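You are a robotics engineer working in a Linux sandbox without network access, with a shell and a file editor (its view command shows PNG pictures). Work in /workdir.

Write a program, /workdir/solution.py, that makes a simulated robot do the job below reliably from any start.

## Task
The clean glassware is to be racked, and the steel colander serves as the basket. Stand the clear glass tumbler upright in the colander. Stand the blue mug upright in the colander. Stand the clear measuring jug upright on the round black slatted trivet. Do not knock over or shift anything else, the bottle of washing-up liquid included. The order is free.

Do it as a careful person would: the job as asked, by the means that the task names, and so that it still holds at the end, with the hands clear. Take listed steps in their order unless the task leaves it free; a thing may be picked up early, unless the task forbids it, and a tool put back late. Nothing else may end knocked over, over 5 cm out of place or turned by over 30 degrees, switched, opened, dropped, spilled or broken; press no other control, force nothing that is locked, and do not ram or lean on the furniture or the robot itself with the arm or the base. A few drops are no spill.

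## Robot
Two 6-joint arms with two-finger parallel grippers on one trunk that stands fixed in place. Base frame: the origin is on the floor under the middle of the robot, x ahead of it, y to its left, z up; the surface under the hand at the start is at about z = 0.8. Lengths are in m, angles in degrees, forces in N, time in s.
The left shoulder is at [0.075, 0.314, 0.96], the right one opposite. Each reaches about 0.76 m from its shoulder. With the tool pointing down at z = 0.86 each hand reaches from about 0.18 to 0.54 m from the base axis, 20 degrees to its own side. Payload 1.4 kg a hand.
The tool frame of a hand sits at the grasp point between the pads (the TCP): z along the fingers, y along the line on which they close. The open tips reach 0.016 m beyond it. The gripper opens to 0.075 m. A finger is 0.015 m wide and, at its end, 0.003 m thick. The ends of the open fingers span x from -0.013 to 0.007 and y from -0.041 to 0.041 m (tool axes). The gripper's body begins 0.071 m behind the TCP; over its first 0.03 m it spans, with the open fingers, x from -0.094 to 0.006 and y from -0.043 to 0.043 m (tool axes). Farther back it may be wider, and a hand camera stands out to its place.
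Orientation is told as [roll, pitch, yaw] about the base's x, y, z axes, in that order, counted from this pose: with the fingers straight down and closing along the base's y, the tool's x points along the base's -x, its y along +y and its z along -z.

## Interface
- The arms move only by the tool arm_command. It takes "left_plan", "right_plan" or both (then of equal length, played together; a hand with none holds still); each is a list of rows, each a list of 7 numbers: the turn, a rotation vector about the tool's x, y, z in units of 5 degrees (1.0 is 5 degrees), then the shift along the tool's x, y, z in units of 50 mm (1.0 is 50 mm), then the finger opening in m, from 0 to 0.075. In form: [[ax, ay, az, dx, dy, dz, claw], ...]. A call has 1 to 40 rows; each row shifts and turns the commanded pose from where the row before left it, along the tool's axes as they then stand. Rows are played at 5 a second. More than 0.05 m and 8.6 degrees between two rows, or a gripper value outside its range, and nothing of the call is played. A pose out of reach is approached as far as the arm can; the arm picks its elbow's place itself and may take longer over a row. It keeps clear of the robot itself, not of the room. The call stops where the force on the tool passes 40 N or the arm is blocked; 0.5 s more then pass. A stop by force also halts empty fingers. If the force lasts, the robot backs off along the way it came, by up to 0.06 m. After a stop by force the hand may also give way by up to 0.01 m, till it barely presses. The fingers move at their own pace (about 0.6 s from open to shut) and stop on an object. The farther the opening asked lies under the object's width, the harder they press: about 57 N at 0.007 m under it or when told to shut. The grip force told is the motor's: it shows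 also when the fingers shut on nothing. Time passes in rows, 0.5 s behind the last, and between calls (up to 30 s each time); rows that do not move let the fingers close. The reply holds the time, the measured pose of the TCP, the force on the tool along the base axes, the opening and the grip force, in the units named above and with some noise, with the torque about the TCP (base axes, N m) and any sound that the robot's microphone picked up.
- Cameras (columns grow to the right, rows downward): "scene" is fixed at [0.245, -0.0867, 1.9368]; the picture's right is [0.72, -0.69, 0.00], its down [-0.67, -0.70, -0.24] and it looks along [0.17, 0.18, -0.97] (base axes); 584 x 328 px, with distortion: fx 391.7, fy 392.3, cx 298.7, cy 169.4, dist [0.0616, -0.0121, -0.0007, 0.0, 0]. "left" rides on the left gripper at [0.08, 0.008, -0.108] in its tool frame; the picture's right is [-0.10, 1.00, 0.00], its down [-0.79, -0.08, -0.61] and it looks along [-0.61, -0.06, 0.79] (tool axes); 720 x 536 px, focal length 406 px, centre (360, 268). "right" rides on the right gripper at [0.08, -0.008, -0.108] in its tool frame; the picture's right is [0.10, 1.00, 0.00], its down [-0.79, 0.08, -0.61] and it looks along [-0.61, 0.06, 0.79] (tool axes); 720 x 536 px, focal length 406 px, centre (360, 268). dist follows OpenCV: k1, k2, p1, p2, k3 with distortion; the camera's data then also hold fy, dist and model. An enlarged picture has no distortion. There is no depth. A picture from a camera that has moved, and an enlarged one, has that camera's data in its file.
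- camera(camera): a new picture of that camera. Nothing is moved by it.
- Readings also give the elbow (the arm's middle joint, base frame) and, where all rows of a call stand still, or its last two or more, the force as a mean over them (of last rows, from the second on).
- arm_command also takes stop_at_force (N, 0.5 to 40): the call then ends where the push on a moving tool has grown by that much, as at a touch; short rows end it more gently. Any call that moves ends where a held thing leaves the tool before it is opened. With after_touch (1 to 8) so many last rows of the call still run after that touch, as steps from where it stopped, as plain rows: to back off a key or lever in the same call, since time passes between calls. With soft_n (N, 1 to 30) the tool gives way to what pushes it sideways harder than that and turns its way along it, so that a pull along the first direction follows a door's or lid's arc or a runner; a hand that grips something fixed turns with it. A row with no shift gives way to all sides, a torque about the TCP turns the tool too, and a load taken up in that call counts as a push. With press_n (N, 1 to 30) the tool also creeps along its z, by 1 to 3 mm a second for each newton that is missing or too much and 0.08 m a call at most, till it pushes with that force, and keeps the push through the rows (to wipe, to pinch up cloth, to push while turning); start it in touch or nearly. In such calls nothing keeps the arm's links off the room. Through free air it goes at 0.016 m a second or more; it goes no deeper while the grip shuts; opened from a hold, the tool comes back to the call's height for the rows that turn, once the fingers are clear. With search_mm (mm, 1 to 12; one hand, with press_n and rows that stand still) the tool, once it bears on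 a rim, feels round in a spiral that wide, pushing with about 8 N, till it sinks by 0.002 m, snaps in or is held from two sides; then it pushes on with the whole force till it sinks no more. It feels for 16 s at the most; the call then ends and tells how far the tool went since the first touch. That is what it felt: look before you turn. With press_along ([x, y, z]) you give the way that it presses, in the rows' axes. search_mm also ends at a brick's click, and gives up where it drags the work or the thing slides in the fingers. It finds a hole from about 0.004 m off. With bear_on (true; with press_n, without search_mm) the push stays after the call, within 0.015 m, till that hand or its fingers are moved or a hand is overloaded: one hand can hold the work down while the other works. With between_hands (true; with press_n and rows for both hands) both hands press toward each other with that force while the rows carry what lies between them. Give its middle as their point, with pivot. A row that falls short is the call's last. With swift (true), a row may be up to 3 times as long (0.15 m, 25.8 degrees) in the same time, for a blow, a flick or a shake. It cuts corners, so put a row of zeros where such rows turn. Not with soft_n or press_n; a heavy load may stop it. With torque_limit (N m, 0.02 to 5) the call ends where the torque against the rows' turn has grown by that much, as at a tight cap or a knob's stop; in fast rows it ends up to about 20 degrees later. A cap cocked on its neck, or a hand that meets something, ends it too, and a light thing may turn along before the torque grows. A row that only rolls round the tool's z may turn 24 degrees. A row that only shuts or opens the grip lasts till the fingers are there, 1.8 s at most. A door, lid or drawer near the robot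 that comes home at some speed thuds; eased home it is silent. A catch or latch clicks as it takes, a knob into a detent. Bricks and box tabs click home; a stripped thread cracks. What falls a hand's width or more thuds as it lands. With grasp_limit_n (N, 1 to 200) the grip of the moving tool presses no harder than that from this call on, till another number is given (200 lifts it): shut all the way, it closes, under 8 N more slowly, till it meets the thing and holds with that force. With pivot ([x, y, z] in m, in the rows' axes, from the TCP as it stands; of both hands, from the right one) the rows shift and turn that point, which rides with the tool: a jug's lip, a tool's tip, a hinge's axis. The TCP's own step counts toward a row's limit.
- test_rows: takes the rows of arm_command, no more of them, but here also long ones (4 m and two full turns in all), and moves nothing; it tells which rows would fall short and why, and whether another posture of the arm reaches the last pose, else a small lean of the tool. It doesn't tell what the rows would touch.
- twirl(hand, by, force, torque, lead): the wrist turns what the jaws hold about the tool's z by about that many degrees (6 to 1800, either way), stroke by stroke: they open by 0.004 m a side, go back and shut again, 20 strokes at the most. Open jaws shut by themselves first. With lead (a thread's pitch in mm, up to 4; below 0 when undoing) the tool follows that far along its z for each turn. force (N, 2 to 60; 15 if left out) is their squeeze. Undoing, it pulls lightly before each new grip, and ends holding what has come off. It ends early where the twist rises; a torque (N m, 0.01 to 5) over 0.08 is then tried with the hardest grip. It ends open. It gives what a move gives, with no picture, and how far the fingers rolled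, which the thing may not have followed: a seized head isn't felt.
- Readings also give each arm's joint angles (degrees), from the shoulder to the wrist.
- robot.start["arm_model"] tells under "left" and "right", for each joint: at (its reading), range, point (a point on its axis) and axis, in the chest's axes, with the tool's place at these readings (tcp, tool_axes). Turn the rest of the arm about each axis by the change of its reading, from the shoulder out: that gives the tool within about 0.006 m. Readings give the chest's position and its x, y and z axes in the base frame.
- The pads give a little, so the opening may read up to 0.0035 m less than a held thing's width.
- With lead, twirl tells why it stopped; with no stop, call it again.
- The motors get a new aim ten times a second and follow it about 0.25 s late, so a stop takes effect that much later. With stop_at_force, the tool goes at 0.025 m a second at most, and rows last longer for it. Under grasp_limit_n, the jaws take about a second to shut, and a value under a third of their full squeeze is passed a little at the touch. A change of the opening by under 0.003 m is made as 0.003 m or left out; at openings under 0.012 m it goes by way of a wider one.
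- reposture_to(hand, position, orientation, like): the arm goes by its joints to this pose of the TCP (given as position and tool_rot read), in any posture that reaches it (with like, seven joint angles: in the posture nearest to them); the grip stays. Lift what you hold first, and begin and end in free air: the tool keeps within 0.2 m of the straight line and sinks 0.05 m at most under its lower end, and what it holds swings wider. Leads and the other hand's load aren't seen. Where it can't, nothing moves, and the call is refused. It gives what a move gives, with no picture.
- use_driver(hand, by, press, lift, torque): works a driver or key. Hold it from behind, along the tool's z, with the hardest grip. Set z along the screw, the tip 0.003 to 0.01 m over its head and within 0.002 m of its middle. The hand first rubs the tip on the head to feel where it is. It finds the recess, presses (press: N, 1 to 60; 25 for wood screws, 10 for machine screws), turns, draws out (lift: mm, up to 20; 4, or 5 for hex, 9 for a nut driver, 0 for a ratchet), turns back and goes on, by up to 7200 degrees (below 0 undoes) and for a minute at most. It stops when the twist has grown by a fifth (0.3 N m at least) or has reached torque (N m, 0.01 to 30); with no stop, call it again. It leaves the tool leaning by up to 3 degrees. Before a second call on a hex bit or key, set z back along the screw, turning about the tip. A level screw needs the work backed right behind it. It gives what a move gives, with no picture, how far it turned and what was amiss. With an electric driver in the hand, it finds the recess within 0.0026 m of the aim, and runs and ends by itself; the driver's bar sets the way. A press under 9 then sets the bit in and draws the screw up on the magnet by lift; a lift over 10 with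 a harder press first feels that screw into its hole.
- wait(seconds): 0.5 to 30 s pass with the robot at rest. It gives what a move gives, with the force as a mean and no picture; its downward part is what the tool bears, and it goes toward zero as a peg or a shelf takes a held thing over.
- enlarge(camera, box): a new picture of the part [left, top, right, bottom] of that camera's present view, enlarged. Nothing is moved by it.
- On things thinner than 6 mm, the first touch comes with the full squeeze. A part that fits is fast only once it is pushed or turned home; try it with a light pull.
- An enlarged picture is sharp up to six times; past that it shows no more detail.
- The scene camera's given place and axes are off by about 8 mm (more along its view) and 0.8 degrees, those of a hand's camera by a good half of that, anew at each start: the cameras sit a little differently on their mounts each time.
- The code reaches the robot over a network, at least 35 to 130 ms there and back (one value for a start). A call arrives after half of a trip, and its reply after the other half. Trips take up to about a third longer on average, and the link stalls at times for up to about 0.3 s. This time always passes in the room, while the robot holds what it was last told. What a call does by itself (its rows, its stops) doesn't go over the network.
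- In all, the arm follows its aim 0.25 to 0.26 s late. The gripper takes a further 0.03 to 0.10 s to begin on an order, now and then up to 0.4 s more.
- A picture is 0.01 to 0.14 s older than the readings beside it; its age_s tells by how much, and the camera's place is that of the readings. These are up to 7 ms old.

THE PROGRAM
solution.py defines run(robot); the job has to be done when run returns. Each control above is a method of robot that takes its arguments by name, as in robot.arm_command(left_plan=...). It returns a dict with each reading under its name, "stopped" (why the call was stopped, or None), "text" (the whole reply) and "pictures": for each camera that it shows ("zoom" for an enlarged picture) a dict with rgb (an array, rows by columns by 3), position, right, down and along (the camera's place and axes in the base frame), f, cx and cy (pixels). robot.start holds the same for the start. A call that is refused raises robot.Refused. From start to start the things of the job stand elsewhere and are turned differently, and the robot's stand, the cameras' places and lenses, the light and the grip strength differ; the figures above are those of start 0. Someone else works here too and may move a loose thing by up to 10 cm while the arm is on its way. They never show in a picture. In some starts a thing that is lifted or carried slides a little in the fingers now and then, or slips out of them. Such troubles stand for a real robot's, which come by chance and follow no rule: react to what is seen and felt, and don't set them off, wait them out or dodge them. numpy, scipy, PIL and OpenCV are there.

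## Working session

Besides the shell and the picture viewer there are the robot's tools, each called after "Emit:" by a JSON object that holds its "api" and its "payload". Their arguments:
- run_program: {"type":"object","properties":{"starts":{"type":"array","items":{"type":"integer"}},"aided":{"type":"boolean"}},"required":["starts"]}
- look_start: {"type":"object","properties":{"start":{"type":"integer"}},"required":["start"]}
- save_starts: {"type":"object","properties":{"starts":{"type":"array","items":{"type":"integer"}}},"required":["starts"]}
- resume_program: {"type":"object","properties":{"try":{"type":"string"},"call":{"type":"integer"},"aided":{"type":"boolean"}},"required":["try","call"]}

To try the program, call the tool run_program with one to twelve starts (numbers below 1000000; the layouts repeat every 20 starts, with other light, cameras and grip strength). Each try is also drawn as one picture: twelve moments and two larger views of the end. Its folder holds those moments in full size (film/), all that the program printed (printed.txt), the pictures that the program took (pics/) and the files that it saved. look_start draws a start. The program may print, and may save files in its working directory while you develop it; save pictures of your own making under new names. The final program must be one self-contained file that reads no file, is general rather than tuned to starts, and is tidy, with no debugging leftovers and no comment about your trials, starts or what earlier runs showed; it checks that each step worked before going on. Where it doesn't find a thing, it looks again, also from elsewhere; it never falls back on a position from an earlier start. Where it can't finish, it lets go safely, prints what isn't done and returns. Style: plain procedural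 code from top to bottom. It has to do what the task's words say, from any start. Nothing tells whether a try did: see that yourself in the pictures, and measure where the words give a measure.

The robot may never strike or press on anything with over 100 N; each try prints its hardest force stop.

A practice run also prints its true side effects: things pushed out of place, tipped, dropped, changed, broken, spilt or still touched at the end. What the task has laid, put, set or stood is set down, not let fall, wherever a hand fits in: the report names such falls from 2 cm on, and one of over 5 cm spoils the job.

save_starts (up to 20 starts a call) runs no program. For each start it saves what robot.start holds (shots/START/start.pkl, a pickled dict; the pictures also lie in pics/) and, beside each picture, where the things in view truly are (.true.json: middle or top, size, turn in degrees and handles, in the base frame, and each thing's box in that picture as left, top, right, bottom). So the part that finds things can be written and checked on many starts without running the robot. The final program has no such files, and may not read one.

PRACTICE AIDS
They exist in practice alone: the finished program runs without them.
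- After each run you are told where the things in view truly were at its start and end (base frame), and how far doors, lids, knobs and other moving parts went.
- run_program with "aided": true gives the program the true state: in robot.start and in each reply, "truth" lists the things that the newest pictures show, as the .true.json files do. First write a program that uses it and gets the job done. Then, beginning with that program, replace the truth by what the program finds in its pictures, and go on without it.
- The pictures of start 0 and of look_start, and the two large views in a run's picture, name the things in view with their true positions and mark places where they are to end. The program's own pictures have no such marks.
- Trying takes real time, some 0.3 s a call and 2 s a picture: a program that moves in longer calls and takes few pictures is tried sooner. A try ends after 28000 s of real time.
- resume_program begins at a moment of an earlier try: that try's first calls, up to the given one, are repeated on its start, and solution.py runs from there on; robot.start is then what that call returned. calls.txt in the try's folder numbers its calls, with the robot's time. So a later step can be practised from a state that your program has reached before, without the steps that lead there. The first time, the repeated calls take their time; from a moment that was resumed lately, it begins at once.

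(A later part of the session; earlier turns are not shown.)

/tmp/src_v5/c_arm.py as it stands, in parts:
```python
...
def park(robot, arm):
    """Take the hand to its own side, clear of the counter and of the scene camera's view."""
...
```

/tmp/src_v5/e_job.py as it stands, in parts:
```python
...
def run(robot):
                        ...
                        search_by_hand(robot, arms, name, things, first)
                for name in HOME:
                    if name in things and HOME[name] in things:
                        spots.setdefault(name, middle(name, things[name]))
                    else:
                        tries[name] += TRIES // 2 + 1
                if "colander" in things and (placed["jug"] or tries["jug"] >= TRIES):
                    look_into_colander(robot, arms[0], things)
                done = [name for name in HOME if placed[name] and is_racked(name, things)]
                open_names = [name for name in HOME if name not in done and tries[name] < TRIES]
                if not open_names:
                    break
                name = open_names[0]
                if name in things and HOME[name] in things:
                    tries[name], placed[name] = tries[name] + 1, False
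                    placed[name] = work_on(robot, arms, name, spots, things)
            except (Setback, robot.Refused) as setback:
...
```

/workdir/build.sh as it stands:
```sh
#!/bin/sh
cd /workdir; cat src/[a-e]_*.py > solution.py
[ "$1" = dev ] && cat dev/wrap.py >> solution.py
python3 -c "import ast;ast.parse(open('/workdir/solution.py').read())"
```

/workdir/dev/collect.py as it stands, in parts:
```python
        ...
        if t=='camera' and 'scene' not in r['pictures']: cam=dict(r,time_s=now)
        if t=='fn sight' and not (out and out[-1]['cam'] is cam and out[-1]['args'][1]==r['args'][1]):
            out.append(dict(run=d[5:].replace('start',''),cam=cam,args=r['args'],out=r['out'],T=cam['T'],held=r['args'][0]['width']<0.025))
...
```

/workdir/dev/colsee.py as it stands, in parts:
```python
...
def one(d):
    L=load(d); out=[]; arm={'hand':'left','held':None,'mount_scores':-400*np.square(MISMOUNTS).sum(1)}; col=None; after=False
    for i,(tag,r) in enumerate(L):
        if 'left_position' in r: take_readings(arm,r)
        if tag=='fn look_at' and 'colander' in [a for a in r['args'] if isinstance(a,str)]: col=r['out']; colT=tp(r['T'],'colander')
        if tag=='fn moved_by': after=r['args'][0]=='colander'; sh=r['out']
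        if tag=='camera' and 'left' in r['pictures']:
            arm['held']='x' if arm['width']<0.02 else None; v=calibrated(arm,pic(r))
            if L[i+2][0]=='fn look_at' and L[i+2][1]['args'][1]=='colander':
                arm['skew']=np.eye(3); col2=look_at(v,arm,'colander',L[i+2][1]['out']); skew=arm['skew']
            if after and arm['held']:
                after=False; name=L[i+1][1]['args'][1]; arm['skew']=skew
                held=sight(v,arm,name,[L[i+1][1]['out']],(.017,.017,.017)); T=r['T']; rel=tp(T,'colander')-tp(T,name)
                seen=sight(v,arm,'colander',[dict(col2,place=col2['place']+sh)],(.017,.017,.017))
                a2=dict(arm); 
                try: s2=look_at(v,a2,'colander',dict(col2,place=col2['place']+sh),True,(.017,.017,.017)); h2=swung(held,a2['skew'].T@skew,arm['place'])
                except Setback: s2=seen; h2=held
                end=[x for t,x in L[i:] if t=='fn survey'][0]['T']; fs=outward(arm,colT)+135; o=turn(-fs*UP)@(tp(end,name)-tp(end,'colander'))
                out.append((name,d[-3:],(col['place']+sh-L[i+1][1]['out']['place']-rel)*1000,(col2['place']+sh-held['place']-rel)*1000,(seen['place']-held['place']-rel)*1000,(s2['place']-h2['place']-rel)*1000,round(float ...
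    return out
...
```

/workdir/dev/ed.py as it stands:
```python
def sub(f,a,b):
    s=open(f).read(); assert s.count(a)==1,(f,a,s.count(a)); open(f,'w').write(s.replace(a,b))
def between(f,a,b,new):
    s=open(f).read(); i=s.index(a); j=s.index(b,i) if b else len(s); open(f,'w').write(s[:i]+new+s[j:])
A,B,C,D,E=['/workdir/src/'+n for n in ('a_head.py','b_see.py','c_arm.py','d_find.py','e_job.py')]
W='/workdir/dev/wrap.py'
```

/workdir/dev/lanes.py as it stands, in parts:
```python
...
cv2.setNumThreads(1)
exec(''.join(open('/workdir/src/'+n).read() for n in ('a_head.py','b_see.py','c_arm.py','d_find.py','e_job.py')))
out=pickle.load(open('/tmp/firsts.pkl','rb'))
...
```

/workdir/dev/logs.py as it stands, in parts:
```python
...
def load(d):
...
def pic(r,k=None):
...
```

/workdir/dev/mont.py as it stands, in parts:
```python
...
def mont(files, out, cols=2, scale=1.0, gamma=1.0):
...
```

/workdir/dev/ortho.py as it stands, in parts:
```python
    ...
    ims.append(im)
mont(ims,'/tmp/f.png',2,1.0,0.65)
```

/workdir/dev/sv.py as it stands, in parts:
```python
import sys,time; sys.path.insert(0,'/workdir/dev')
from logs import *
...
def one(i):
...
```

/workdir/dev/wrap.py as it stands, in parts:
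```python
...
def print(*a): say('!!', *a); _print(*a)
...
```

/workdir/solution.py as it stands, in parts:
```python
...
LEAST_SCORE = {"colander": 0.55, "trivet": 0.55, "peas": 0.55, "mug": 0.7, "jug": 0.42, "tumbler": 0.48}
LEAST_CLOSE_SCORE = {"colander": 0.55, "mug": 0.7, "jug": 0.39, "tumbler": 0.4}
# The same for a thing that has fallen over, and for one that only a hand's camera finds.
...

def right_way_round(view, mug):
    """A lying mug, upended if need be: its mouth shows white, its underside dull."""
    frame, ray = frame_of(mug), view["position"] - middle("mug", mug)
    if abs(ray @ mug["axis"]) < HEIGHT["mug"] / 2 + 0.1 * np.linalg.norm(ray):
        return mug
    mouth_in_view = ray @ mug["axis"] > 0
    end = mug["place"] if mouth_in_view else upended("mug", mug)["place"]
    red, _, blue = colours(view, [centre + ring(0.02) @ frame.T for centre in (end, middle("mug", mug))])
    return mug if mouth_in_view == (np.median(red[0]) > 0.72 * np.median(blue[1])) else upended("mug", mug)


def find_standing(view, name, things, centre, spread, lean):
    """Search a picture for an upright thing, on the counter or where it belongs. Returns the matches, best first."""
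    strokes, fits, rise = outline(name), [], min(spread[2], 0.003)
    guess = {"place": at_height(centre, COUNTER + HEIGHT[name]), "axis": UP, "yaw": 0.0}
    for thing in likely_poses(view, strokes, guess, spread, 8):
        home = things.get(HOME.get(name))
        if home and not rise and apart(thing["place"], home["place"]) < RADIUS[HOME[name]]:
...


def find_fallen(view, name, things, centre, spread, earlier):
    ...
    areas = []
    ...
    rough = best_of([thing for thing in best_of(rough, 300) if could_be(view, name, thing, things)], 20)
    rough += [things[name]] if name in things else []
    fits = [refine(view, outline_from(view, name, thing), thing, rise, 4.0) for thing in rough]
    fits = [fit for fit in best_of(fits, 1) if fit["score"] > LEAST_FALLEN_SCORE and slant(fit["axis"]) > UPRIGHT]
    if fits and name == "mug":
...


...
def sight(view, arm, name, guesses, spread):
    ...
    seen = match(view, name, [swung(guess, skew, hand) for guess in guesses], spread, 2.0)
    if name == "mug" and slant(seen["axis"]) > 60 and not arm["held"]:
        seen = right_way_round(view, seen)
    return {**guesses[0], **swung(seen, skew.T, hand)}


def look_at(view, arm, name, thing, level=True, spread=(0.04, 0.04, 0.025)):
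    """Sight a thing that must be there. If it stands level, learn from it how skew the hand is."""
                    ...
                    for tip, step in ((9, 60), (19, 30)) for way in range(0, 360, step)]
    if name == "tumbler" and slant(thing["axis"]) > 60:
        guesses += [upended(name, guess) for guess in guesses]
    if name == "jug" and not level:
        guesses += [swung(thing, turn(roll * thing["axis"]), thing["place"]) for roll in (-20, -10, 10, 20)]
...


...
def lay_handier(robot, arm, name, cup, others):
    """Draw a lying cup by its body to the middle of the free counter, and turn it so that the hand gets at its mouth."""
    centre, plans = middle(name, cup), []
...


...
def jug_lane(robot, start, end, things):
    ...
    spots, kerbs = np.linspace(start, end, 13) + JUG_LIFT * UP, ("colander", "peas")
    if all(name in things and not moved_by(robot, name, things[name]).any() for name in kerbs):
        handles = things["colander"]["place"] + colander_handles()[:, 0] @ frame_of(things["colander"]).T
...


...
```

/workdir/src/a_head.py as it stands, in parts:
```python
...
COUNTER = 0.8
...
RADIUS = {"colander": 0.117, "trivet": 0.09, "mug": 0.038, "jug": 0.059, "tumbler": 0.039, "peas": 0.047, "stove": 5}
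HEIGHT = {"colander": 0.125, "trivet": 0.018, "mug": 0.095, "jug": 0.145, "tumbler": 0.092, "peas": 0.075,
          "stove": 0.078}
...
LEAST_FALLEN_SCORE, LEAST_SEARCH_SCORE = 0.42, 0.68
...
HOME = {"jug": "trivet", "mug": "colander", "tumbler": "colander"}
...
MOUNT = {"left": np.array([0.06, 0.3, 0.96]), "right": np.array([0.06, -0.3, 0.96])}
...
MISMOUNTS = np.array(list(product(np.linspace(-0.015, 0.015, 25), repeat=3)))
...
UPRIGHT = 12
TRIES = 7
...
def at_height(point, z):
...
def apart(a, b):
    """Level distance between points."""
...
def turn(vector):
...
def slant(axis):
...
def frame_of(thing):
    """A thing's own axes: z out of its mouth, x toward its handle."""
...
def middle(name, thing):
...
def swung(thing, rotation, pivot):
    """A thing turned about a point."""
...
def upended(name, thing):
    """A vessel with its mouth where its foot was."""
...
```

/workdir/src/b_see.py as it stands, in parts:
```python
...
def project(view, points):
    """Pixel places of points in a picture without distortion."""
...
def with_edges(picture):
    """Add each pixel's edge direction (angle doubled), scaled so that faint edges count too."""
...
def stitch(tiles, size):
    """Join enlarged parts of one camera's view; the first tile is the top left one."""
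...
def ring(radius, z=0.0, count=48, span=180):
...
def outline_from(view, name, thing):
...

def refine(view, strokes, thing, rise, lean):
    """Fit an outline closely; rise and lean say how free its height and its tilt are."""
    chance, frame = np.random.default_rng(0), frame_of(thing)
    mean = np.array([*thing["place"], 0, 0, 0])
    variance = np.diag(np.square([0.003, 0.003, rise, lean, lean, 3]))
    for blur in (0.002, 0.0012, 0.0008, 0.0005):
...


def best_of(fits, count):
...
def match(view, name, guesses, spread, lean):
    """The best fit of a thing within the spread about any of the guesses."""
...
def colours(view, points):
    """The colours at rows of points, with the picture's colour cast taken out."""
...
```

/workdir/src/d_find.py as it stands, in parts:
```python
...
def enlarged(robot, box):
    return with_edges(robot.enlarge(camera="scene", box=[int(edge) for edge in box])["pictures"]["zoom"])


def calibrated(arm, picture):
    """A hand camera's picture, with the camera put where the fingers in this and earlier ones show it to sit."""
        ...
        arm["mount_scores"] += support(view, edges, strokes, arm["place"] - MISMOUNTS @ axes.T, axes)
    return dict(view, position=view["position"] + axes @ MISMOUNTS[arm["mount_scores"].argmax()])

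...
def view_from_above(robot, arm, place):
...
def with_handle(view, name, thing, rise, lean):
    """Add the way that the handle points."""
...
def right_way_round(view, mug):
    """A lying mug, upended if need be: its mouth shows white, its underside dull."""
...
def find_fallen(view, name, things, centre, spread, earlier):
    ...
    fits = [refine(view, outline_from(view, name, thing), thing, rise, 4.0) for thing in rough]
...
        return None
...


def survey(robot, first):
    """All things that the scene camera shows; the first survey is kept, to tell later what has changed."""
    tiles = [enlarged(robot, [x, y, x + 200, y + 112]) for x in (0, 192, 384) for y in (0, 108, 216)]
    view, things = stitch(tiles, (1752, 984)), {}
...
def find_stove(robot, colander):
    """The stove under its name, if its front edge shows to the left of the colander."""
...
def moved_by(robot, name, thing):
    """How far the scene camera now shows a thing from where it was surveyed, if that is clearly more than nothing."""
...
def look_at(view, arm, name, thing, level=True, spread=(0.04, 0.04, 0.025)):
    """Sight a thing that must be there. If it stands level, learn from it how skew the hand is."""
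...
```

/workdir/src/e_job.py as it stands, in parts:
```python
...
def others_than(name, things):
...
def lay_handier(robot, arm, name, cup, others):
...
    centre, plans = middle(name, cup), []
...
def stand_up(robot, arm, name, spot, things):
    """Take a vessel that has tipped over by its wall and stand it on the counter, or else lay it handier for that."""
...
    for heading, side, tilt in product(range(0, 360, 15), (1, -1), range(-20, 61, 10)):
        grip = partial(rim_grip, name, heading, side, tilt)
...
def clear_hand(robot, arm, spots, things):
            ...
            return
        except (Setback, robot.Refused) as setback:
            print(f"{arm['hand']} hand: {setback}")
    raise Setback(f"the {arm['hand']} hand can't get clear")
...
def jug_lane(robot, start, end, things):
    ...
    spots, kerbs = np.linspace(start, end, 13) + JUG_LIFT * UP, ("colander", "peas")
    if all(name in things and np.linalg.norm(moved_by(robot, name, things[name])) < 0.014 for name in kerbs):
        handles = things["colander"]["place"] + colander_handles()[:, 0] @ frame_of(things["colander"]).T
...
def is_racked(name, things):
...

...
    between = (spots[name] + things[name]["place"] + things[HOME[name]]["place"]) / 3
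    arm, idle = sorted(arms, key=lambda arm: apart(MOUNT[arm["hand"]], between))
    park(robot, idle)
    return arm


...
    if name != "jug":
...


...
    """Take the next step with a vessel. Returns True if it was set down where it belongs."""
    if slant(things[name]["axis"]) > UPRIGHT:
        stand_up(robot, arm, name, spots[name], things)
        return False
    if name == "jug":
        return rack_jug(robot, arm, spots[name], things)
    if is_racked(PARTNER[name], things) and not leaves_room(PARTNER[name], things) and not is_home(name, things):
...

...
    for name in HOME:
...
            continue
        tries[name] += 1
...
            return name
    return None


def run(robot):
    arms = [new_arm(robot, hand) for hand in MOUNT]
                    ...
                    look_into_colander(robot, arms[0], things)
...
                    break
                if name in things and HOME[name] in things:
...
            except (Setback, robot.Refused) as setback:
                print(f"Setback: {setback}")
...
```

```bash
cd /workdir && cat > /tmp/e.py <<'EOF'
import sys; sys.path.insert(0,'/workdir/dev')
from ed import *
sub(E,'''name in things and not moved_by(robot, name, things[name]).any() for name in kerbs''','''name in things and np.linalg.norm(moved_by(robot, name, things[name])) < 0.014 for name in kerbs''')
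between(D,'''    fits = [fit for fit in best_of(fits, 1) if fit["score"] > LEAST_FALLEN''','''

def survey(''','''    fit = max(fits, key=lambda fit: fit["score"] * (1.25 if slant(fit["axis"]) < UPRIGHT else 1), default=None)
    if not fit or fit["score"] < LEAST_FALLEN_SCORE or slant(fit["axis"]) < UPRIGHT:
        return None
    return with_handle(view, name, right_way_round(view, fit), 0.0, 2.0) if name == "mug" else fit
''')
sub(E,'''    """Draw a lying cup by its body to the middle of the free counter, and turn it so that the hand gets at its mouth."""''','''    """Draw a lying cup by its body to the free middle of the counter, turned so that the hand gets at its mouth."""''')
between(E,'''    if name != "jug":
        things = {**things, **find_stove''','''    for heading, side, tilt in product(range(0, 360, 15), (1, -1), range(-20''','''    thing, others = things[name], others_than(name, things)
    standing, plans = at_height(spot, COUNTER + HEIGHT[name]), []
''')
between(E,'def work_on(','''    if name == "jug":
        return rack_jug''','''def arm_for(robot, arms, name, spots, things):
    """The arm that is nearer to a vessel and its way. The other one is parked."""
    between = (spots[name] + things[name]["place"] + things[HOME[name]]["place"]) / 3
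    arm, idle = sorted(arms, key=lambda arm: apart(MOUNT[arm["hand"]], between))
    park(robot, idle)
    return arm


def look_at_tipped(robot, arm, name, things):
    """See from close by how a vessel lies that seems to have tipped over. A cup may have got near the stove."""
    if name != "jug":
        things.update(find_stove(robot, things["colander"]))
    things[name] = look_at(view_from_above(robot, arm, middle(name, things[name])), arm, name, things[name], False)


def work_on(robot, arm, name, spots, things):
    """Take the next step with a vessel. Returns True if it was set down where it belongs."""
    if slant(things[name]["axis"]) > UPRIGHT:
        stand_up(robot, arm, name, spots[name], things)
        return False
''')
between(E,'''                done = [name for name in HOME if placed''','''            except (Setback, robot.Refused) as setback:
                print(f"Setback''','''                name = next_vessel(robot, arms, spots, things, tries, placed)
                if not name:
                    break
                if name in things and HOME[name] in things:
                    placed[name] = False
                    placed[name] = work_on(robot, arm_for(robot, arms, name, spots, things), name, spots, things)
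''')
sub(E,'''def run(robot):''','''def next_vessel(robot, arms, spots, things, tries, placed):
    """The first vessel that doesn't stand where it was put and has tries left, of which it uses up one."""
    for name in HOME:
        if tries[name] >= TRIES or placed[name] and is_racked(name, things):
            continue
        tries[name] += 1
        if name in things and HOME[name] in things and slant(things[name]["axis"]) > UPRIGHT:
            look_at_tipped(robot, arm_for(robot, arms, name, spots, things), name, things)
        if not (placed[name] and is_racked(name, things)):
            return name
    return None


def run(robot):''')
EOF
python3 /tmp/e.py && sed -n '/^# -* the job/,$p' src/e_job.py && time python3 dev/sv.py /tmp/lying.pkl | cut -c1-200
```

```text
# ---------------------------------------------------------------- the job

def is_racked(name, things):
    return is_home(name, things) and slant(things[name]["axis"]) < UPRIGHT


def arm_for(robot, arms, name, spots, things):
    """The arm that is nearer to a vessel and its way. The other one is parked."""
    between = (spots[name] + things[name]["place"] + things[HOME[name]]["place"]) / 3
    arm, idle = sorted(arms, key=lambda arm: apart(MOUNT[arm["hand"]], between))
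    park(robot, idle)
    return arm


def look_at_tipped(robot, arm, name, things):
    """See from close by how a vessel lies that seems to have tipped over. A cup may have got near the stove."""
    if name != "jug":
        things.update(find_stove(robot, things["colander"]))
    things[name] = look_at(view_from_above(robot, arm, middle(name, things[name])), arm, name, things[name], False)


def work_on(robot, arm, name, spots, things):
    """Take the next step with a vessel. Returns True if it was set down where it belongs."""
    if slant(things[name]["axis"]) > UPRIGHT:
        stand_up(robot, arm, name, spots[name], things)
        return False
    if name == "jug":
        return rack_jug(robot, arm, spots[name], things)
    if is_racked(PARTNER[name], things) and not leaves_room(PARTNER[name], things) and not is_home(name, things):
        rack_cup(robot, arm, PARTNER[name], things)
        return False
    rack_cup(robot, arm, name, things)
    return True


def next_vessel(robot, arms, spots, things, tries, placed):
    """The first vessel that doesn't stand where it was put and has tries left, of which it uses up one."""
    for name in HOME:
        if tries[name] >= TRIES or placed[name] and is_racked(name, things):
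            continue
        tries[name] += 1
        if name in things and HOME[name] in things and slant(things[name]["axis"]) > UPRIGHT:
            look_at_tipped(robot, arm_for(robot, arms, name, spots, things), name, things)
        if not (placed[name] and is_racked(name, things)):
            return name
    return None


def run(robot):
    arms = [new_arm(robot, hand) for hand in MOUNT]
    tries, placed = dict.fromkeys(HOME, 0), dict.fromkeys(HOME, False)
    things, spots, first = {}, {}, {}
    try:
        for _ in range(3 * TRIES):
            for arm in arms:
                clear_hand(robot, arm, spots, things)
            things = survey(robot, first)
            try:
                for name in ("colander", "trivet", *HOME):
                    if name not in things and tries.get(name, 0) < TRIES:
                        search_by_hand(robot, arms, name, things, first)
                for name in HOME:
                    if name in things and HOME[name] in things:
                        spots.setdefault(name, middle(name, things[name]))
                    else:
                        tries[name] += TRIES // 2 + 1
                if "colander" in things and (placed["jug"] or tries["jug"] >= TRIES):
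                    look_into_colander(robot, arms[0], things)
                name = next_vessel(robot, arms, spots, things, tries, placed)
                if not name:
                    break
                if name in things and HOME[name] in things:
                    placed[name] = False
                    placed[name] = work_on(robot, arm_for(robot, arms, name, spots, things), name, spots, things)
            except (Setback, robot.Refused) as setback:
                print(f"Setback: {setback}")
        for arm in arms:
            clear_hand(robot, arm, spots, things)
    except (Setback, robot.Refused) as setback:
        print(f"Giving up: {setback}")
    for name, home in HOME.items():
        if not is_racked(name, things):
            print(f"Not done: the {name} is not seen standing at the {home}.")
0 015_start0 4s ['peas no truth', 'stove no truth']
1 015_start0 13s ['tumbler ok tilt 88@51 vs 87 s0.67', 'peas no truth', 'stove no truth']
2 015_start0 18s ['mug yaw 72 vs 45.0 home False', 'tumbler ok tilt 88@51 vs 87 s0.67', 'peas no truth', 'stove no truth']
3 015_start0 32s ['mug yaw 72 vs 45.0 home False', 'jug ok tilt 88@72 vs 86 s0.78', 'tumbler ok tilt 88@51 vs 87 s0.67', 'peas no truth', 'stove no truth']
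4 015_start0 29s ['mug yaw 72 vs 45.0 home False', 'jug ok tilt 88@72 vs 86 s0.75', 'tumbler ok tilt 88@51 vs 87 s0.67', 'peas no truth', 'stove no truth']
5 015_start3 2s ['peas no truth', 'stove no truth']
6 015_start3 15s ['tumbler ok tilt 88@84 vs 87 s0.59', 'peas no truth', 'stove no truth']
7 015_start3 18s ['mug ok tilt 50@70 vs 49 s0.89', 'tumbler ok tilt 88@84 vs 87 s0.60', 'peas no truth', 'stove no truth']
8 015_start3 18s ['mug ok tilt 51@71 vs 49 s0.89', 'tumbler ok tilt 88@84 vs 87 s0.61', 'peas no truth', 'stove no truth']
9 015_start6 2s ['peas no truth', 'stove no truth']
10 015_start6 14s ['tumbler ok tilt 87@118 vs 87 s0.68', 'peas no truth', 'stove no truth']
11 015_start6 20s ['mug yaw 51 vs 26.0 home False', 'tumbler ok tilt 87@118 vs 87 s0.68', 'peas no truth', 'stove no truth']
12 015_start6 13s ['tumbler ok tilt 87@118 vs 87 s0.68', 'peas no truth', 'stove no truth']
13 015_start6 9s ['tumbler ok tilt 87@118 vs 87 s0.68', 'peas no truth', 'stove no truth']
14 015_start12 2s ['peas no truth', 'stove no truth']
15 015_start12 14s ['jug yaw 79 vs 106.0 home False', 'peas no truth', 'stove no truth']
16 010_start15 2s ['peas no truth', 'stove no truth']
17 010_start15 10s ['tumbler ok tilt 88@82 vs 87 s0.67', 'peas no truth', 'stove no truth']
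18 010_start15 10s ['tumbler ok tilt 88@82 vs 87 s0.67', 'peas no truth', 'stove no truth']
19 018_start62 2s ['peas no truth', 'stove no truth']
20 018_start62 4s ['peas no truth', 'stove no truth']
21 018_start62 5s ['peas no truth', 'stove no truth']
22 018_start62 2s ['peas no truth', 'stove no truth']
colander [0.88 0.89 0.92 1.02 1.11]
trivet [0.86 0.96 1.   1.29 1.55]
mug [0.89 0.89 1.18 1.39 1.57]
jug [0.7  0.75 0.85 0.97 1.14]
tumbler [0.59 0.6  0.67 0.67 1.13]Traceback (most recent call last):
  File "/workdir/dev/sv.py", line 30, in <module>
    for n in RADIUS: print(n,np.percentile([sc[n] for _,_,_,sc,_ in R if n in sc],[0,5,25,50,100]).round(2))
                             ~~~~~~~~~~~~~^^^^^^^^^^^^^^^^^^^^^^^^^^^^^^^^^^^^^^^^^^^^^^^^^^^^^^^^
    return _quantile_unchecked(
        a, q, axis, out, overwrite_input, method, keepdims, weights)
    return _ureduce(a,
                    func=_quantile_ureduce_func,
    ...<5 lines>...
                    overwrite_input=overwrite_input,
                    method=method)
    r = func(a, **kwargs)
    result = _quantile(arr,
                       quantiles=q,
    ...<2 lines>...
                       out=out,
                       weights=wgt)
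    slices_having_nans = np.isnan(arr[-1, ...])
                                  ~~~^^^^^^^^^
IndexError: index -1 is out of bounds for axis 0 with size 0

real	2m16.035s
user	4m2.530s
sys	0m19.192s
```

```bash
cd /workdir && cat > /tmp/e.py <<'EOF'
import sys; sys.path.insert(0,'/workdir/dev')
from ed import *
sub(B,'''def refine(view, strokes, thing, rise, lean):
    """Fit an outline closely; rise and lean say how free its height and its tilt are."""''','''def refine(view, name, strokes, thing, rise, lean):
    """Fit an outline closely; rise and lean say how free its height and its tilt are. Only the jug's shows a turn."""''')
sub(B,'rise, lean, lean, 3]))','rise, lean, lean, 3 if name == "jug" else 0]))')
import re
for f in (B,D):
    s=open(f).read(); s=re.sub(r'(?<!def )refine\(view, ','refine(view, name, ',s); open(f,'w').write(s)
s=open('/workdir/dev/sv.py').read().replace('in RADIUS','in list(RADIUS)[:5]'); open('/workdir/dev/sv.py','w').write(s)
EOF
python3 /tmp/e.py; awk 'length>120{print FILENAME": "FNR": "$0}' src/*.py; cat dev/x7.py; grep -n "left the tool" runs/032_start138/calls.txt runs/026_start122/calls.txt runs/010_start15/calls.txt runs/032_start133/calls.txt| cut -c1-200; sed -n 1,3p runs/026_start122/calls.txt | cut -c1-200;  grep "left the tool" runs/032_start138/trace.txt | cut -c1-60; cat runs/026_start122/printed.txt
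```

```text
# resumed try: take the first survey and the spots from the try's log
sys.path.insert(0, '/workdir/dev')
_survey = survey
def survey(robot, first):
    if not first:
        import logs
        _survey(logs.Replay(list(logs.surveys(logs.load('/workdir/runs/' + ORIGIN)))[0]), first)
        loc = sys._getframe(1).f_locals
        loc['spots'].update({n: middle(n, first['things'][n]) for n in HOME})
        for n in SKIP: loc['tries'][n] = TRIES
        for n in DONE: loc['placed'][n] = True
    return _survey(robot, first)
1 4.0 s arm_command
2 9.2 s arm_command
3 9.3 s enlarge
89 t132 rack_cup l11 [0.531 0.16  0.969] e [  0   0 -83] [  
!! Setback: stopped in row 7 (left hand): the held thing lef
108 t162 rack_cup l10 [0.556 0.163 1.014] e [  1   0 -38] [ 
!! Setback: stopped in row 8 (left hand): the held thing lef
Setback: the jug has been moved
Setback: stopped in row 12 (left hand): the held thing left the tool; the commanded pose is now the measured one
left hand: the mug has slipped out
Setback: the mug isn't where it was seen before
Setback: the mug has been moved
Setback: the mug isn't where it was seen before
Setback: the mug has been moved
Setback: the mug isn't where it was seen before
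Setback: the mug isn't where it was seen before
Not done: the mug is not seen standing at the colander.
```

```bash
cd /workdir && sed -n 106,111p runs/032_start138/calls.txt; ./build.sh dev && cat dev/x7.py >> solution.py && printf "ORIGIN='032_start138'; SKIP=[]; DONE=['jug']\n" >> solution.py
```

```text
106 156.9 s arm_command
107 159.8 s arm_command
108 162.2 s arm_command
109 169.4 s arm_command
110 169.5 s enlarge
111 169.7 s enlarge
```

Emit:
{"api": "resume_program", "payload": {"try": "032_start138", "call": 109, "aided": true}}

```text
start 138: the program ran to its end; ended at 628 s after 185 calls; force stops 0; side effects: mug tipped; mug was dropped, not set down; mug was let fall 7 cm into its place; picture: runs/034_start138/film.png
truly, at the start (base frame, m): tumbler middle [0.528, 0.341, 0.846], turned 117.0 degrees; colander middle [0.486, -0.033, 0.862], turned 179.0 degrees; mug middle [0.495, 0.177, 0.847], turned 89.0 degrees; measuring jug middle [0.458, -0.284, 0.872], turned -29.0 degrees; trivet middle [0.753, -0.105, 0.809], turned 0.0 degrees; washing-up liquid middle [0.732, 0.037, 0.912], turned -23.0 degrees; cup of peas middle [0.68, -0.29, 0.838], turned -90.0 degrees; top counter unit drawer middle [0.61, 0.555, 0.684], slid to 0.0 (shut 0.0, open 0.475); right burner knob middle [0.689, 0.382, 0.851], turned to 0.0 degrees (shut 0.0, open 160.0); second counter unit drawer middle [0.61, 0.555, 0.562], slid to 0.0 (shut 0.0, open 0.475); cup of sweetcorn middle [0.805, -0.335, 0.838], turned -90.0 degrees
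truly, at the end (base frame, m): tumbler middle [0.474, -0.052, 0.868], turned 66.0 degrees; colander middle [0.486, -0.033, 0.862], turned 179.0 degrees; mug middle [0.654, 0.184, 0.831], turned 88.0 degrees; measuring jug middle [0.744, -0.108, 0.89], turned -148.0 degrees; trivet middle [0.753, -0.105, 0.809], turned 0.0 degrees; washing-up liquid middle [0.732, 0.037, 0.912], turned -23.0 degrees
truly, parts that move: top counter unit drawer slides from 0 (shut) to 475 (open) mm: 0 at the start, 0 to 0 on the way, 0 at the end; right burner knob turns from 0 (shut) to 160 (open) degrees: 0 at the start, 0 to 0 on the way, 0 at the end; second counter unit drawer slides from 0 (shut) to 475 (open) mm: 0 at the start, 0 to 0 on the way, 0 at the end; dial turns from 0 (shut) to 355 (open) degrees: 0 at the start, 0 to 0 on the way, 0 at the end
Setback: the mug has been moved
Setback: the mug isn't where it was seen before
Setback: the mug isn't where it was seen before
Setback: the mug isn't where it was seen before
Setback: the mug isn't where it was seen before
Setback: the mug isn't where it was seen before
Setback: the mug isn't where it was seen before
Not done: the mug is not seen standing at the colander.
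END jug off 0.006 z 0.818 tilt 0; mug off 0.259 z 0.783 tilt 89; tumbler off 0.022 z 0.822 tilt 0; m-t 0.282
```

```bash
cd /workdir && dev/tr.sh 034_start138 0 45 230 | head -40; cat > dev/views.py <<'EOF'
# views.py run first count: hand pictures with the fitted outline
import sys,glob,os; sys.path.insert(0,'/workdir/dev')
from logs import *
exec(''.join(open('/workdir/src/'+n).read() for n in ('a_head.py','b_see.py','c_arm.py','d_find.py')))
L=load('/workdir/runs/'+sys.argv[1]); n=-1; ims=[]; v=None
for t,r in L:
    if not t.startswith('fn'): n+=1
    if n<int(sys.argv[2]): continue
    if t=='camera' and 'scene' not in r['pictures']:
        if len(ims)==int(sys.argv[3]): break
        v=pic(r); ims.append(v['rgb'].copy()); cv2.putText(ims[-1],str(n),(5,25),0,.9,(255,255,0),2)
    if t=='fn sight' and v:
        arm,name=r['args'][:2]; f=swung(r['out'],arm['skew'],arm['place'])
        w=calibrated(dict(arm,held=None,mount_scores=np.zeros(len(MISMOUNTS))),v)
        for a,b in project(w,f['place']+outline_from(w,name,f)@frame_of(f).T).astype(int): cv2.line(ims[-1],tuple(a),tuple(b),(255,255,0),1)
mont(ims,'/tmp/f.png',3,0.6,0.65)
EOF
python3 dev/views.py 034_start138 0 9
```

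```text
 survey col [.486 -.046 .925] 1.06 | tri [.75 -.115 .818] 1.31 | pea [.682 -.305 .875] 1.71 | mug [.49 .145 .895] 1.44 y93 | jug [.446 -.292 .945] 1.16 y-30 | tum [.519 .327 .892] 1.00
 survey col [.486 -.047 .925] 1.07 | tri [.75 -.115 .818] .91 | pea [.682 -.305 .875] 1.71 | mug [.6 .158 .84] 1.05 TIP89@179 y57 | jug [.755 -.111 .963] 1.03 y-148 | tum [.519 .327 .892] 1.00
10 t190 view_from_above l23 [.396 .03 1.025] e [3 1 0] [0 -19 -38] F [6 -5 3] w .0749 
 mount left (-10, 5, 4)
 look_at colander [.479 -.031 .931] err [-7. 2. 7.] yaw -180 s 1.09 skew .7@12
14 t193 view_from_above l10 [.483 .201 1.024] e [1 3 -1] [0 -19 -13] F [11 -2 5] w .0749 
 look_at mug [.603 .167 .839] err [-50. 2. -39.] slant 96.7@178 yaw 56 s 1.25 skew .7@12
== work mug
16 t207 take l10 [.6 .171 .959] e [-2 4 8] [0 -30 -1] F [-4 2 -2] w .0749 mug[.653 .165 .878]t89 
 look_at mug [.702 .166 .846] err [49. 1. -32.] slant 83.4@-3 yaw 120 s .74 skew .7@12
!! Setback: the mug has been moved
18 t214 park l25 [.151 .556 1.072] e [-2 2 2] [1 -15 70] F [2 3 2] w .0749 mug[.653 .165 .878]t89 
 survey col [.486 -.047 .925] 1.06 | tri [.75 -.115 .818] .92 | pea [.682 -.305 .875] 1.71 | mug [.6 .158 .84] 1.05 TIP89@179 y57 | jug [.755 -.111 .963] 1.04 y-148 | tum [.519 .327 .892] 1.00
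28 t231 view_from_above l23 [.394 .029 1.026] e [0 0 1] [-1 -19 -38] F [5 -4 2] w .0749 mug[.653 .165 .878]t89 
 look_at colander [.478 -.031 .932] err [-8. 2. 8.] yaw -180 s 1.08 skew .5@3
32 t235 view_from_above l10 [.483 .199 1.024] e [0 2 -1] [0 -19 -13] F [7 -2 4] w .0749 mug[.653 .165 .878]t89 
 look_at mug [.601 .167 .839] err [-52. 2. -39.] slant 96.5@178 yaw 56 s 1.25 skew .5@3
== work mug
34 t250 take l14 [.581 .171 .943] e [-1 3 4] [0 -39 -2] F [6 -1 1] w .0749 mug[.653 .165 .878]t89 
 look_at mug [.617 .17 .829] err [-36. 5. -49.] slant 97.4@177 yaw 55 s .73 skew .5@3
36 t253 take l4 [.62 .172 .906] e [-4 2 7] [0 -39 -2] F [-6 2 -1] w .0749 mug[.653 .165 .878]t89 
 sight mug [.617 .169 .83] err [-37. 4. -48.] slant 97.1@178 yaw 56 s .63
!! Setback: the mug isn't where it was seen before
38 t260 park l28 [.149 .554 1.075] e [-4 0 5] [1 -15 70] F [2 2 2] w .0749 mug[.653 .165 .878]t89 
 survey col [.486 -.047 .925] 1.06 | tri [.75 -.115 .818] .92 | pea [.682 -.305 .875] 1.71 | mug [.6 .158 .84] 1.05 TIP89@179 y57 | jug [.755 -.111 .963] 1.04 y-148 | tum [.519 .327 .892] 1.00
```

View /tmp/f.png

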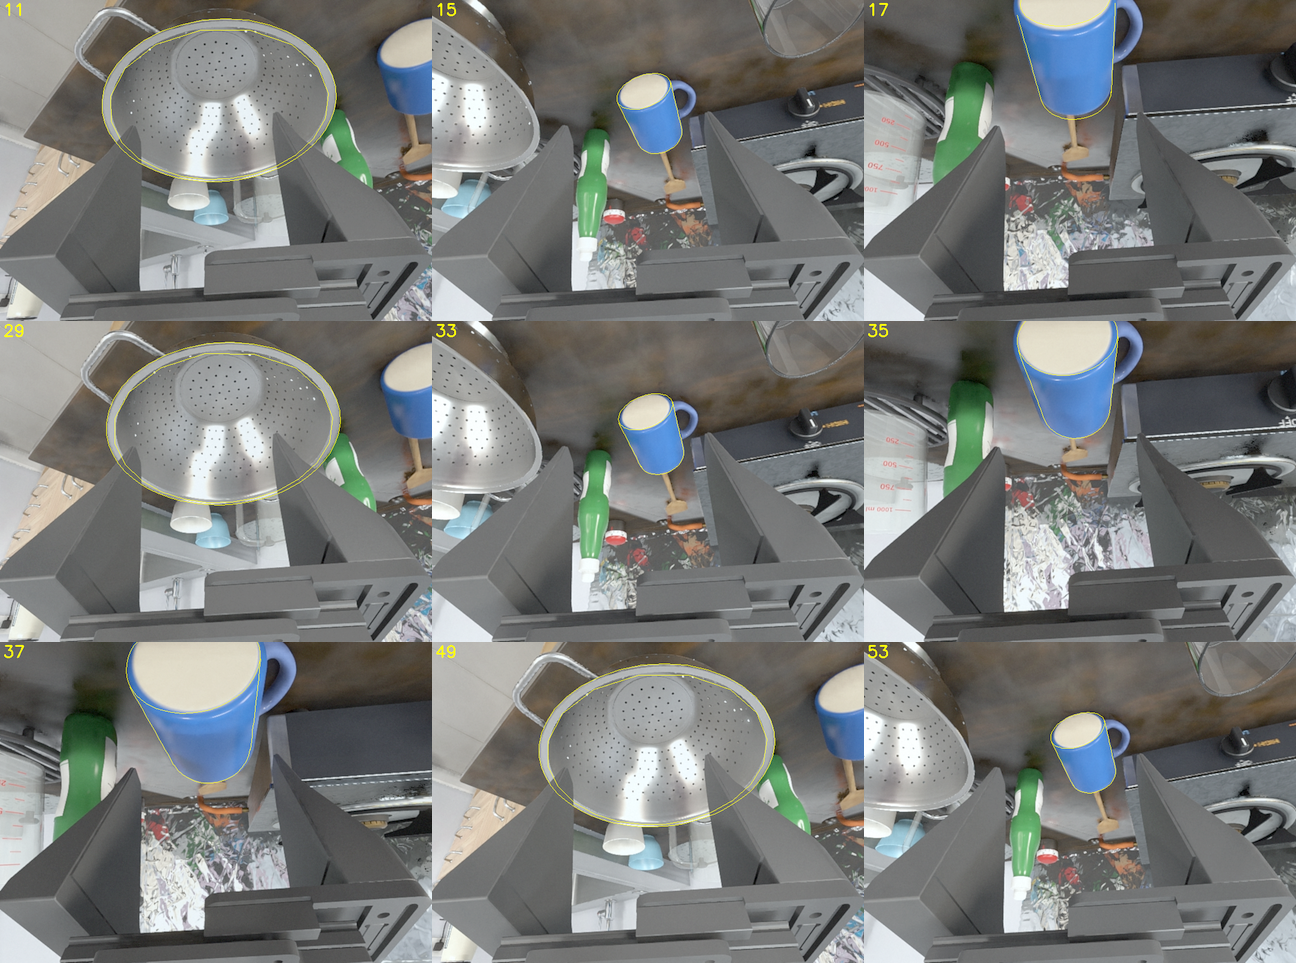

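```bash
cd /workdir && ls runs/026_start122/pics | tail -5; cat > dev/ends.py <<'EOF'
import sys,glob,os,json; sys.path.insert(0,'/workdir/dev')
from logs import *
exec(''.join(open('/workdir/src/'+n).read() for n in ('a_head.py','b_see.py','c_arm.py','d_find.py')))
data=[]
for d in sys.argv[1:]:
    L=load('/workdir/runs/'+d); tiles=[]; last=[]
    for t,r in L:
        if t=='enlarge': tiles.append(r)
        if t=='camera' and 'scene' not in r['pictures']: cam=r
        m=None
        if t=='fn survey' and 'mug' in r['out'] and len(tiles)>=9 and slant(r['out']['mug']['axis'])>60:
            m=r['out']['mug']; key=np.r_[middle('mug',m),0,0,0]; get=lambda: stitch([with_edges(pic(x)) for x in tiles[-9:]],(1752,984))
        if t=='fn sight' and r['args'][1]=='mug' and slant(r['out']['axis'])>60 and not r['args'][0]['held']:
            a=r['args'][0]; m=swung(r['out'],a['skew'],a['place']); key=np.r_[middle('mug',m),a['place']]; get=lambda: calibrated(dict(a,mount_scores=np.zeros(len(MISMOUNTS))),pic(cam))
        if m and all(np.linalg.norm(key-k)>.02 for k in last):
            last.append(key); v=get(); v.pop('blurred',None); data.append((d,t[3:],v,m))
ims=[]
for d,t,v,m in data:
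    ray=v['position']-middle('mug',m); c=ray@m['axis']/np.linalg.norm(ray)
    if c<0: m=upended('mug',m)
    fits=[match(v,'mug',[g],(.008,.008,.008 if t=='sight' else 0),2.0) for g in (m,upended('mug',m))]
    F=frame_of(m); r,g,b=colours(v,np.array([m['place']+ring(q)@F.T for q in (.008,.014,.02,.025)]))
    lo,mid,hi=np.percentile(g,[10,50,90])
    print(len(ims),d,t,f"cos{abs(c):.2f} mouth{fits[0]['score']:.2f} t{slant(fits[0]['axis']):.0f} foot{fits[1]['score']:.2f} t{slant(fits[1]['axis']):.0f} spread{(hi-lo)/mid:.3f} r/b{np.median(r/b):.2f} g/b{np.median(g/b):.2f}")
    p=project(v,middle('mug',m)); h=.08*v['f']/np.linalg.norm(ray); im=cv2.warpAffine(v['rgb'],np.array([[100/h,0,100-100/h*p[0]],[0,100/h,100-100/h*p[1]]]),(200,200)); cv2.putText(im,str(len(ims)),(3,15),0,.5,(255,255,0),1); ims.append(im)
mont(ims,'/tmp/f.png',7,1.0,0.75)
EOF
python3 dev/ends.py 015_start0 015_start6 032_start138 034_start138
```

```text
290_zoom.png
291_zoom.json
291_zoom.png
294_left.json
294_left.png
0 015_start0 survey cos0.25 mouth0.88 t92 foot1.15 t91 spread0.195 r/b1.21 g/b1.14
1 015_start0 sight cos0.40 mouth1.53 t89 foot1.22 t91 spread0.187 r/b0.96 g/b1.00
2 015_start0 sight cos0.11 mouth0.87 t100 foot0.68 t86 spread0.561 r/b0.23 g/b0.51
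3 015_start0 sight cos0.21 mouth0.83 t100 foot0.81 t91 spread0.288 r/b0.23 g/b0.51
4 015_start0 survey cos0.33 mouth0.88 t93 foot1.15 t91 spread0.186 r/b1.21 g/b1.14
5 015_start0 sight cos0.16 mouth1.37 t86 foot1.45 t94 spread0.247 r/b0.29 g/b0.54
6 015_start0 sight cos0.36 mouth0.77 t87 foot1.03 t90 spread0.343 r/b1.23 g/b1.14
7 015_start0 sight cos0.18 mouth0.75 t99 foot0.81 t81 spread0.600 r/b0.26 g/b0.52
8 015_start0 sight cos0.21 mouth0.80 t99 foot0.78 t80 spread0.278 r/b0.25 g/b0.52
9 015_start0 sight cos0.47 mouth0.66 t88 foot0.81 t91 spread0.394 r/b1.23 g/b1.14
10 015_start0 sight cos0.39 mouth1.15 t86 foot0.78 t96 spread0.628 r/b1.03 g/b1.02
11 015_start0 sight cos0.44 mouth0.98 t86 foot0.76 t95 spread0.250 r/b1.03 g/b1.02
12 015_start6 survey cos0.31 mouth0.99 t90 foot1.35 t90 spread0.136 r/b1.19 g/b1.13
13 015_start6 sight cos0.28 mouth1.56 t88 foot1.27 t93 spread0.045 r/b0.95 g/b1.00
14 015_start6 sight cos0.44 mouth1.12 t88 foot0.77 t94 spread0.110 r/b1.02 g/b1.02
15 015_start6 sight cos0.41 mouth1.06 t88 foot0.77 t95 spread0.164 r/b1.03 g/b1.02
16 032_start138 survey cos0.20 mouth0.98 t91 foot1.32 t91 spread0.083 r/b1.15 g/b1.11
17 032_start138 sight cos0.56 mouth0.93 t96 foot1.25 t91 spread0.164 r/b1.23 g/b1.14
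18 034_start138 survey cos0.20 mouth0.98 t91 foot1.32 t91 spread0.084 r/b1.15 g/b1.11
19 034_start138 sight cos0.63 mouth1.25 t96 foot1.59 t90 spread0.117 r/b1.20 g/b1.14
20 034_start138 sight cos0.61 mouth0.74 t96 foot1.05 t91 spread34.500 r/b1.02 g/b1.00
21 034_start138 sight cos0.74 mouth0.73 t97 foot1.06 t90 spread0.995 r/b1.21 g/b1.14
22 034_start138 sight cos0.76 mouth0.64 t96 foot0.98 t90 spread0.995 r/b1.20 g/b1.14
```

View /tmp/f.png

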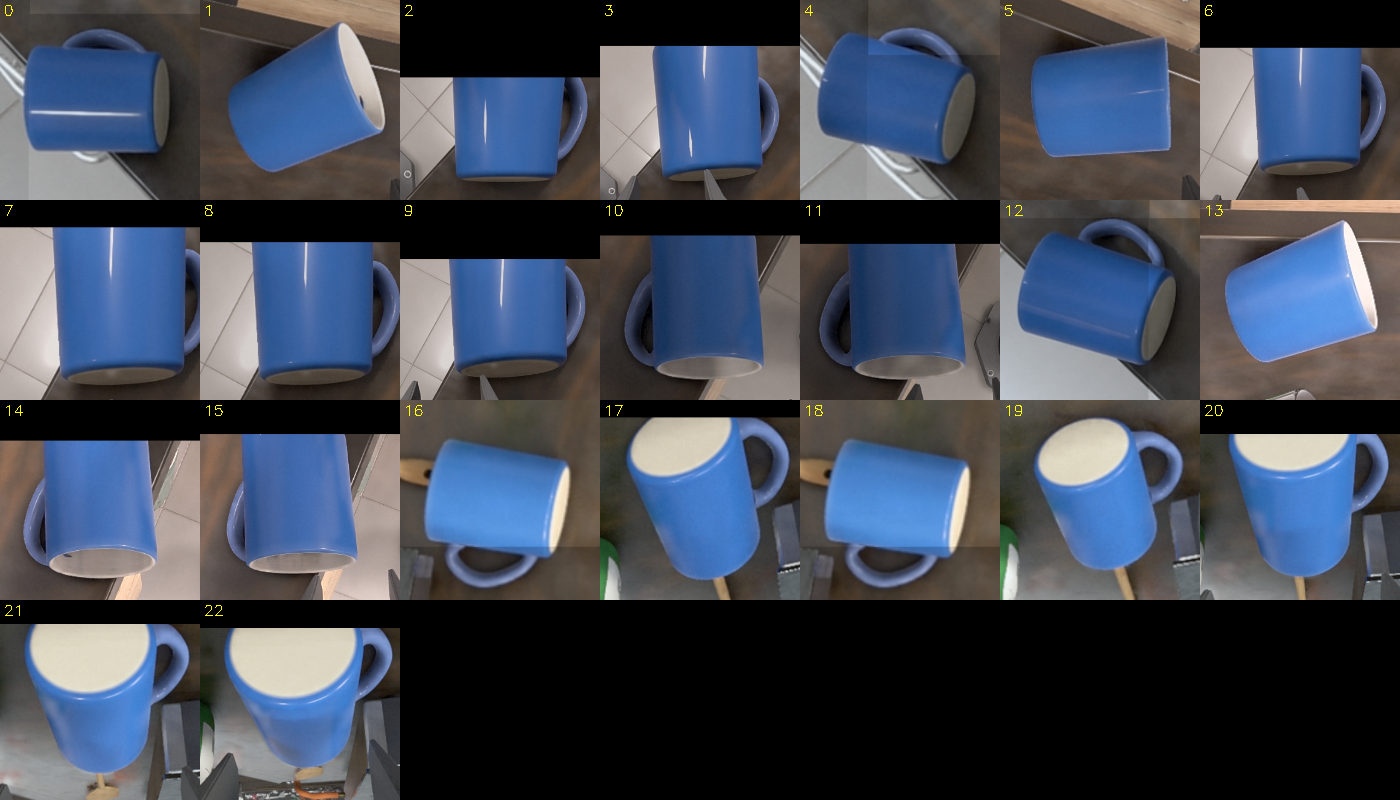

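```bash
cd /workdir && cat > /tmp/e.py <<'EOF'
import sys; sys.path.insert(0,'/workdir/dev')
from ed import *
between(D,'def right_way_round(','def find_standing','')
sub(D,'''    rough += [things[name]] if name in things else []
''','''    rough += [upended(name, thing) for thing in rough[:5] if slant(thing["axis"]) > 75]
    rough += [things[name]] if name in things else []
''')
sub(D,'with_handle(view, name, right_way_round(view, fit), 0.0, 2.0)','with_handle(view, name, fit, 0.0, 2.0)')
sub(D,'''    if name == "mug" and slant(seen["axis"]) > 60 and not arm["held"]:
        seen = right_way_round(view, seen)
''','')
sub(D,'''    if name == "tumbler" and slant(thing["axis"]) > 60:
        guesses += [upended(name, guess) for guess in guesses]
''','''    if either_way and slant(thing["axis"]) > 75:
        guesses += [upended(name, guess) for guess in guesses]
''')
sub(D,'level=True, spread=(0.04, 0.04, 0.025)):','level=True, spread=(0.04, 0.04, 0.025), either_way=False):')
sub(E,'''    things[name] = look_at(view_from_above(robot, arm, middle(name, things[name])), arm, name, things[name], False)
''','''    view = view_from_above(robot, arm, middle(name, things[name]))
    things[name] = look_at(view, arm, name, things[name], False, either_way=True)
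''')
sub(A,'LEAST_CLOSE_SCORE = {"colander": 0.55, "mug": 0.7,','LEAST_CLOSE_SCORE = {"colander": 0.55, "mug": 0.62,')
EOF
python3 /tmp/e.py; ./build.sh dev && cat dev/x7.py >> solution.py && printf "ORIGIN='032_start138'; SKIP=[]; DONE=['jug']\n" >> solution.py
```

```text
(no output)
```

Emit:
{"api": "resume_program", "payload": {"try": "032_start138", "call": 109, "aided": true}}

```text
start 138: the program ran to its end; ended at 543 s after 162 calls; force stops 0; side effects: mug tipped; mug was dropped, not set down; mug was let fall 7 cm into its place; picture: runs/035_start138/film.png
truly, at the start (base frame, m): tumbler middle [0.528, 0.341, 0.846], turned 117.0 degrees; colander middle [0.486, -0.033, 0.862], turned 179.0 degrees; mug middle [0.495, 0.177, 0.847], turned 89.0 degrees; measuring jug middle [0.458, -0.284, 0.872], turned -29.0 degrees; trivet middle [0.753, -0.105, 0.809], turned 0.0 degrees; washing-up liquid middle [0.732, 0.037, 0.912], turned -23.0 degrees; cup of peas middle [0.68, -0.29, 0.838], turned -90.0 degrees; top counter unit drawer middle [0.61, 0.555, 0.684], slid to 0.0 (shut 0.0, open 0.475); right burner knob middle [0.689, 0.382, 0.851], turned to 0.0 degrees (shut 0.0, open 160.0); second counter unit drawer middle [0.61, 0.555, 0.562], slid to 0.0 (shut 0.0, open 0.475); cup of sweetcorn middle [0.805, -0.335, 0.838], turned -90.0 degrees
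truly, at the end (base frame, m): tumbler middle [0.478, -0.053, 0.868], turned 65.0 degrees; colander middle [0.486, -0.033, 0.862], turned 179.0 degrees; mug middle [0.654, 0.184, 0.831], turned 88.0 degrees; measuring jug middle [0.744, -0.108, 0.89], turned -148.0 degrees; trivet middle [0.753, -0.105, 0.809], turned 0.0 degrees; washing-up liquid middle [0.732, 0.037, 0.912], turned -23.0 degrees
truly, parts that move: top counter unit drawer slides from 0 (shut) to 475 (open) mm: 0 at the start, 0 to 0 on the way, 0 at the end; right burner knob turns from 0 (shut) to 160 (open) degrees: 0 at the start, 0 to 0 on the way, 0 at the end; second counter unit drawer slides from 0 (shut) to 475 (open) mm: 0 at the start, 0 to 0 on the way, 0 at the end
Setback: the mug lies where the hand can't get at it
Setback: the mug lies where the hand can't get at it
Setback: the mug lies where the hand can't get at it
Setback: the mug lies where the hand can't get at it
Setback: the mug lies where the hand can't get at it
Setback: the mug lies where the hand can't get at it
Setback: the mug lies where the hand can't get at it
Not done: the mug is not seen standing at the colander.
END jug off 0.006 z 0.818 tilt 0; mug off 0.259 z 0.783 tilt 89; tumbler off 0.022 z 0.822 tilt 0; m-t 0.280
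```

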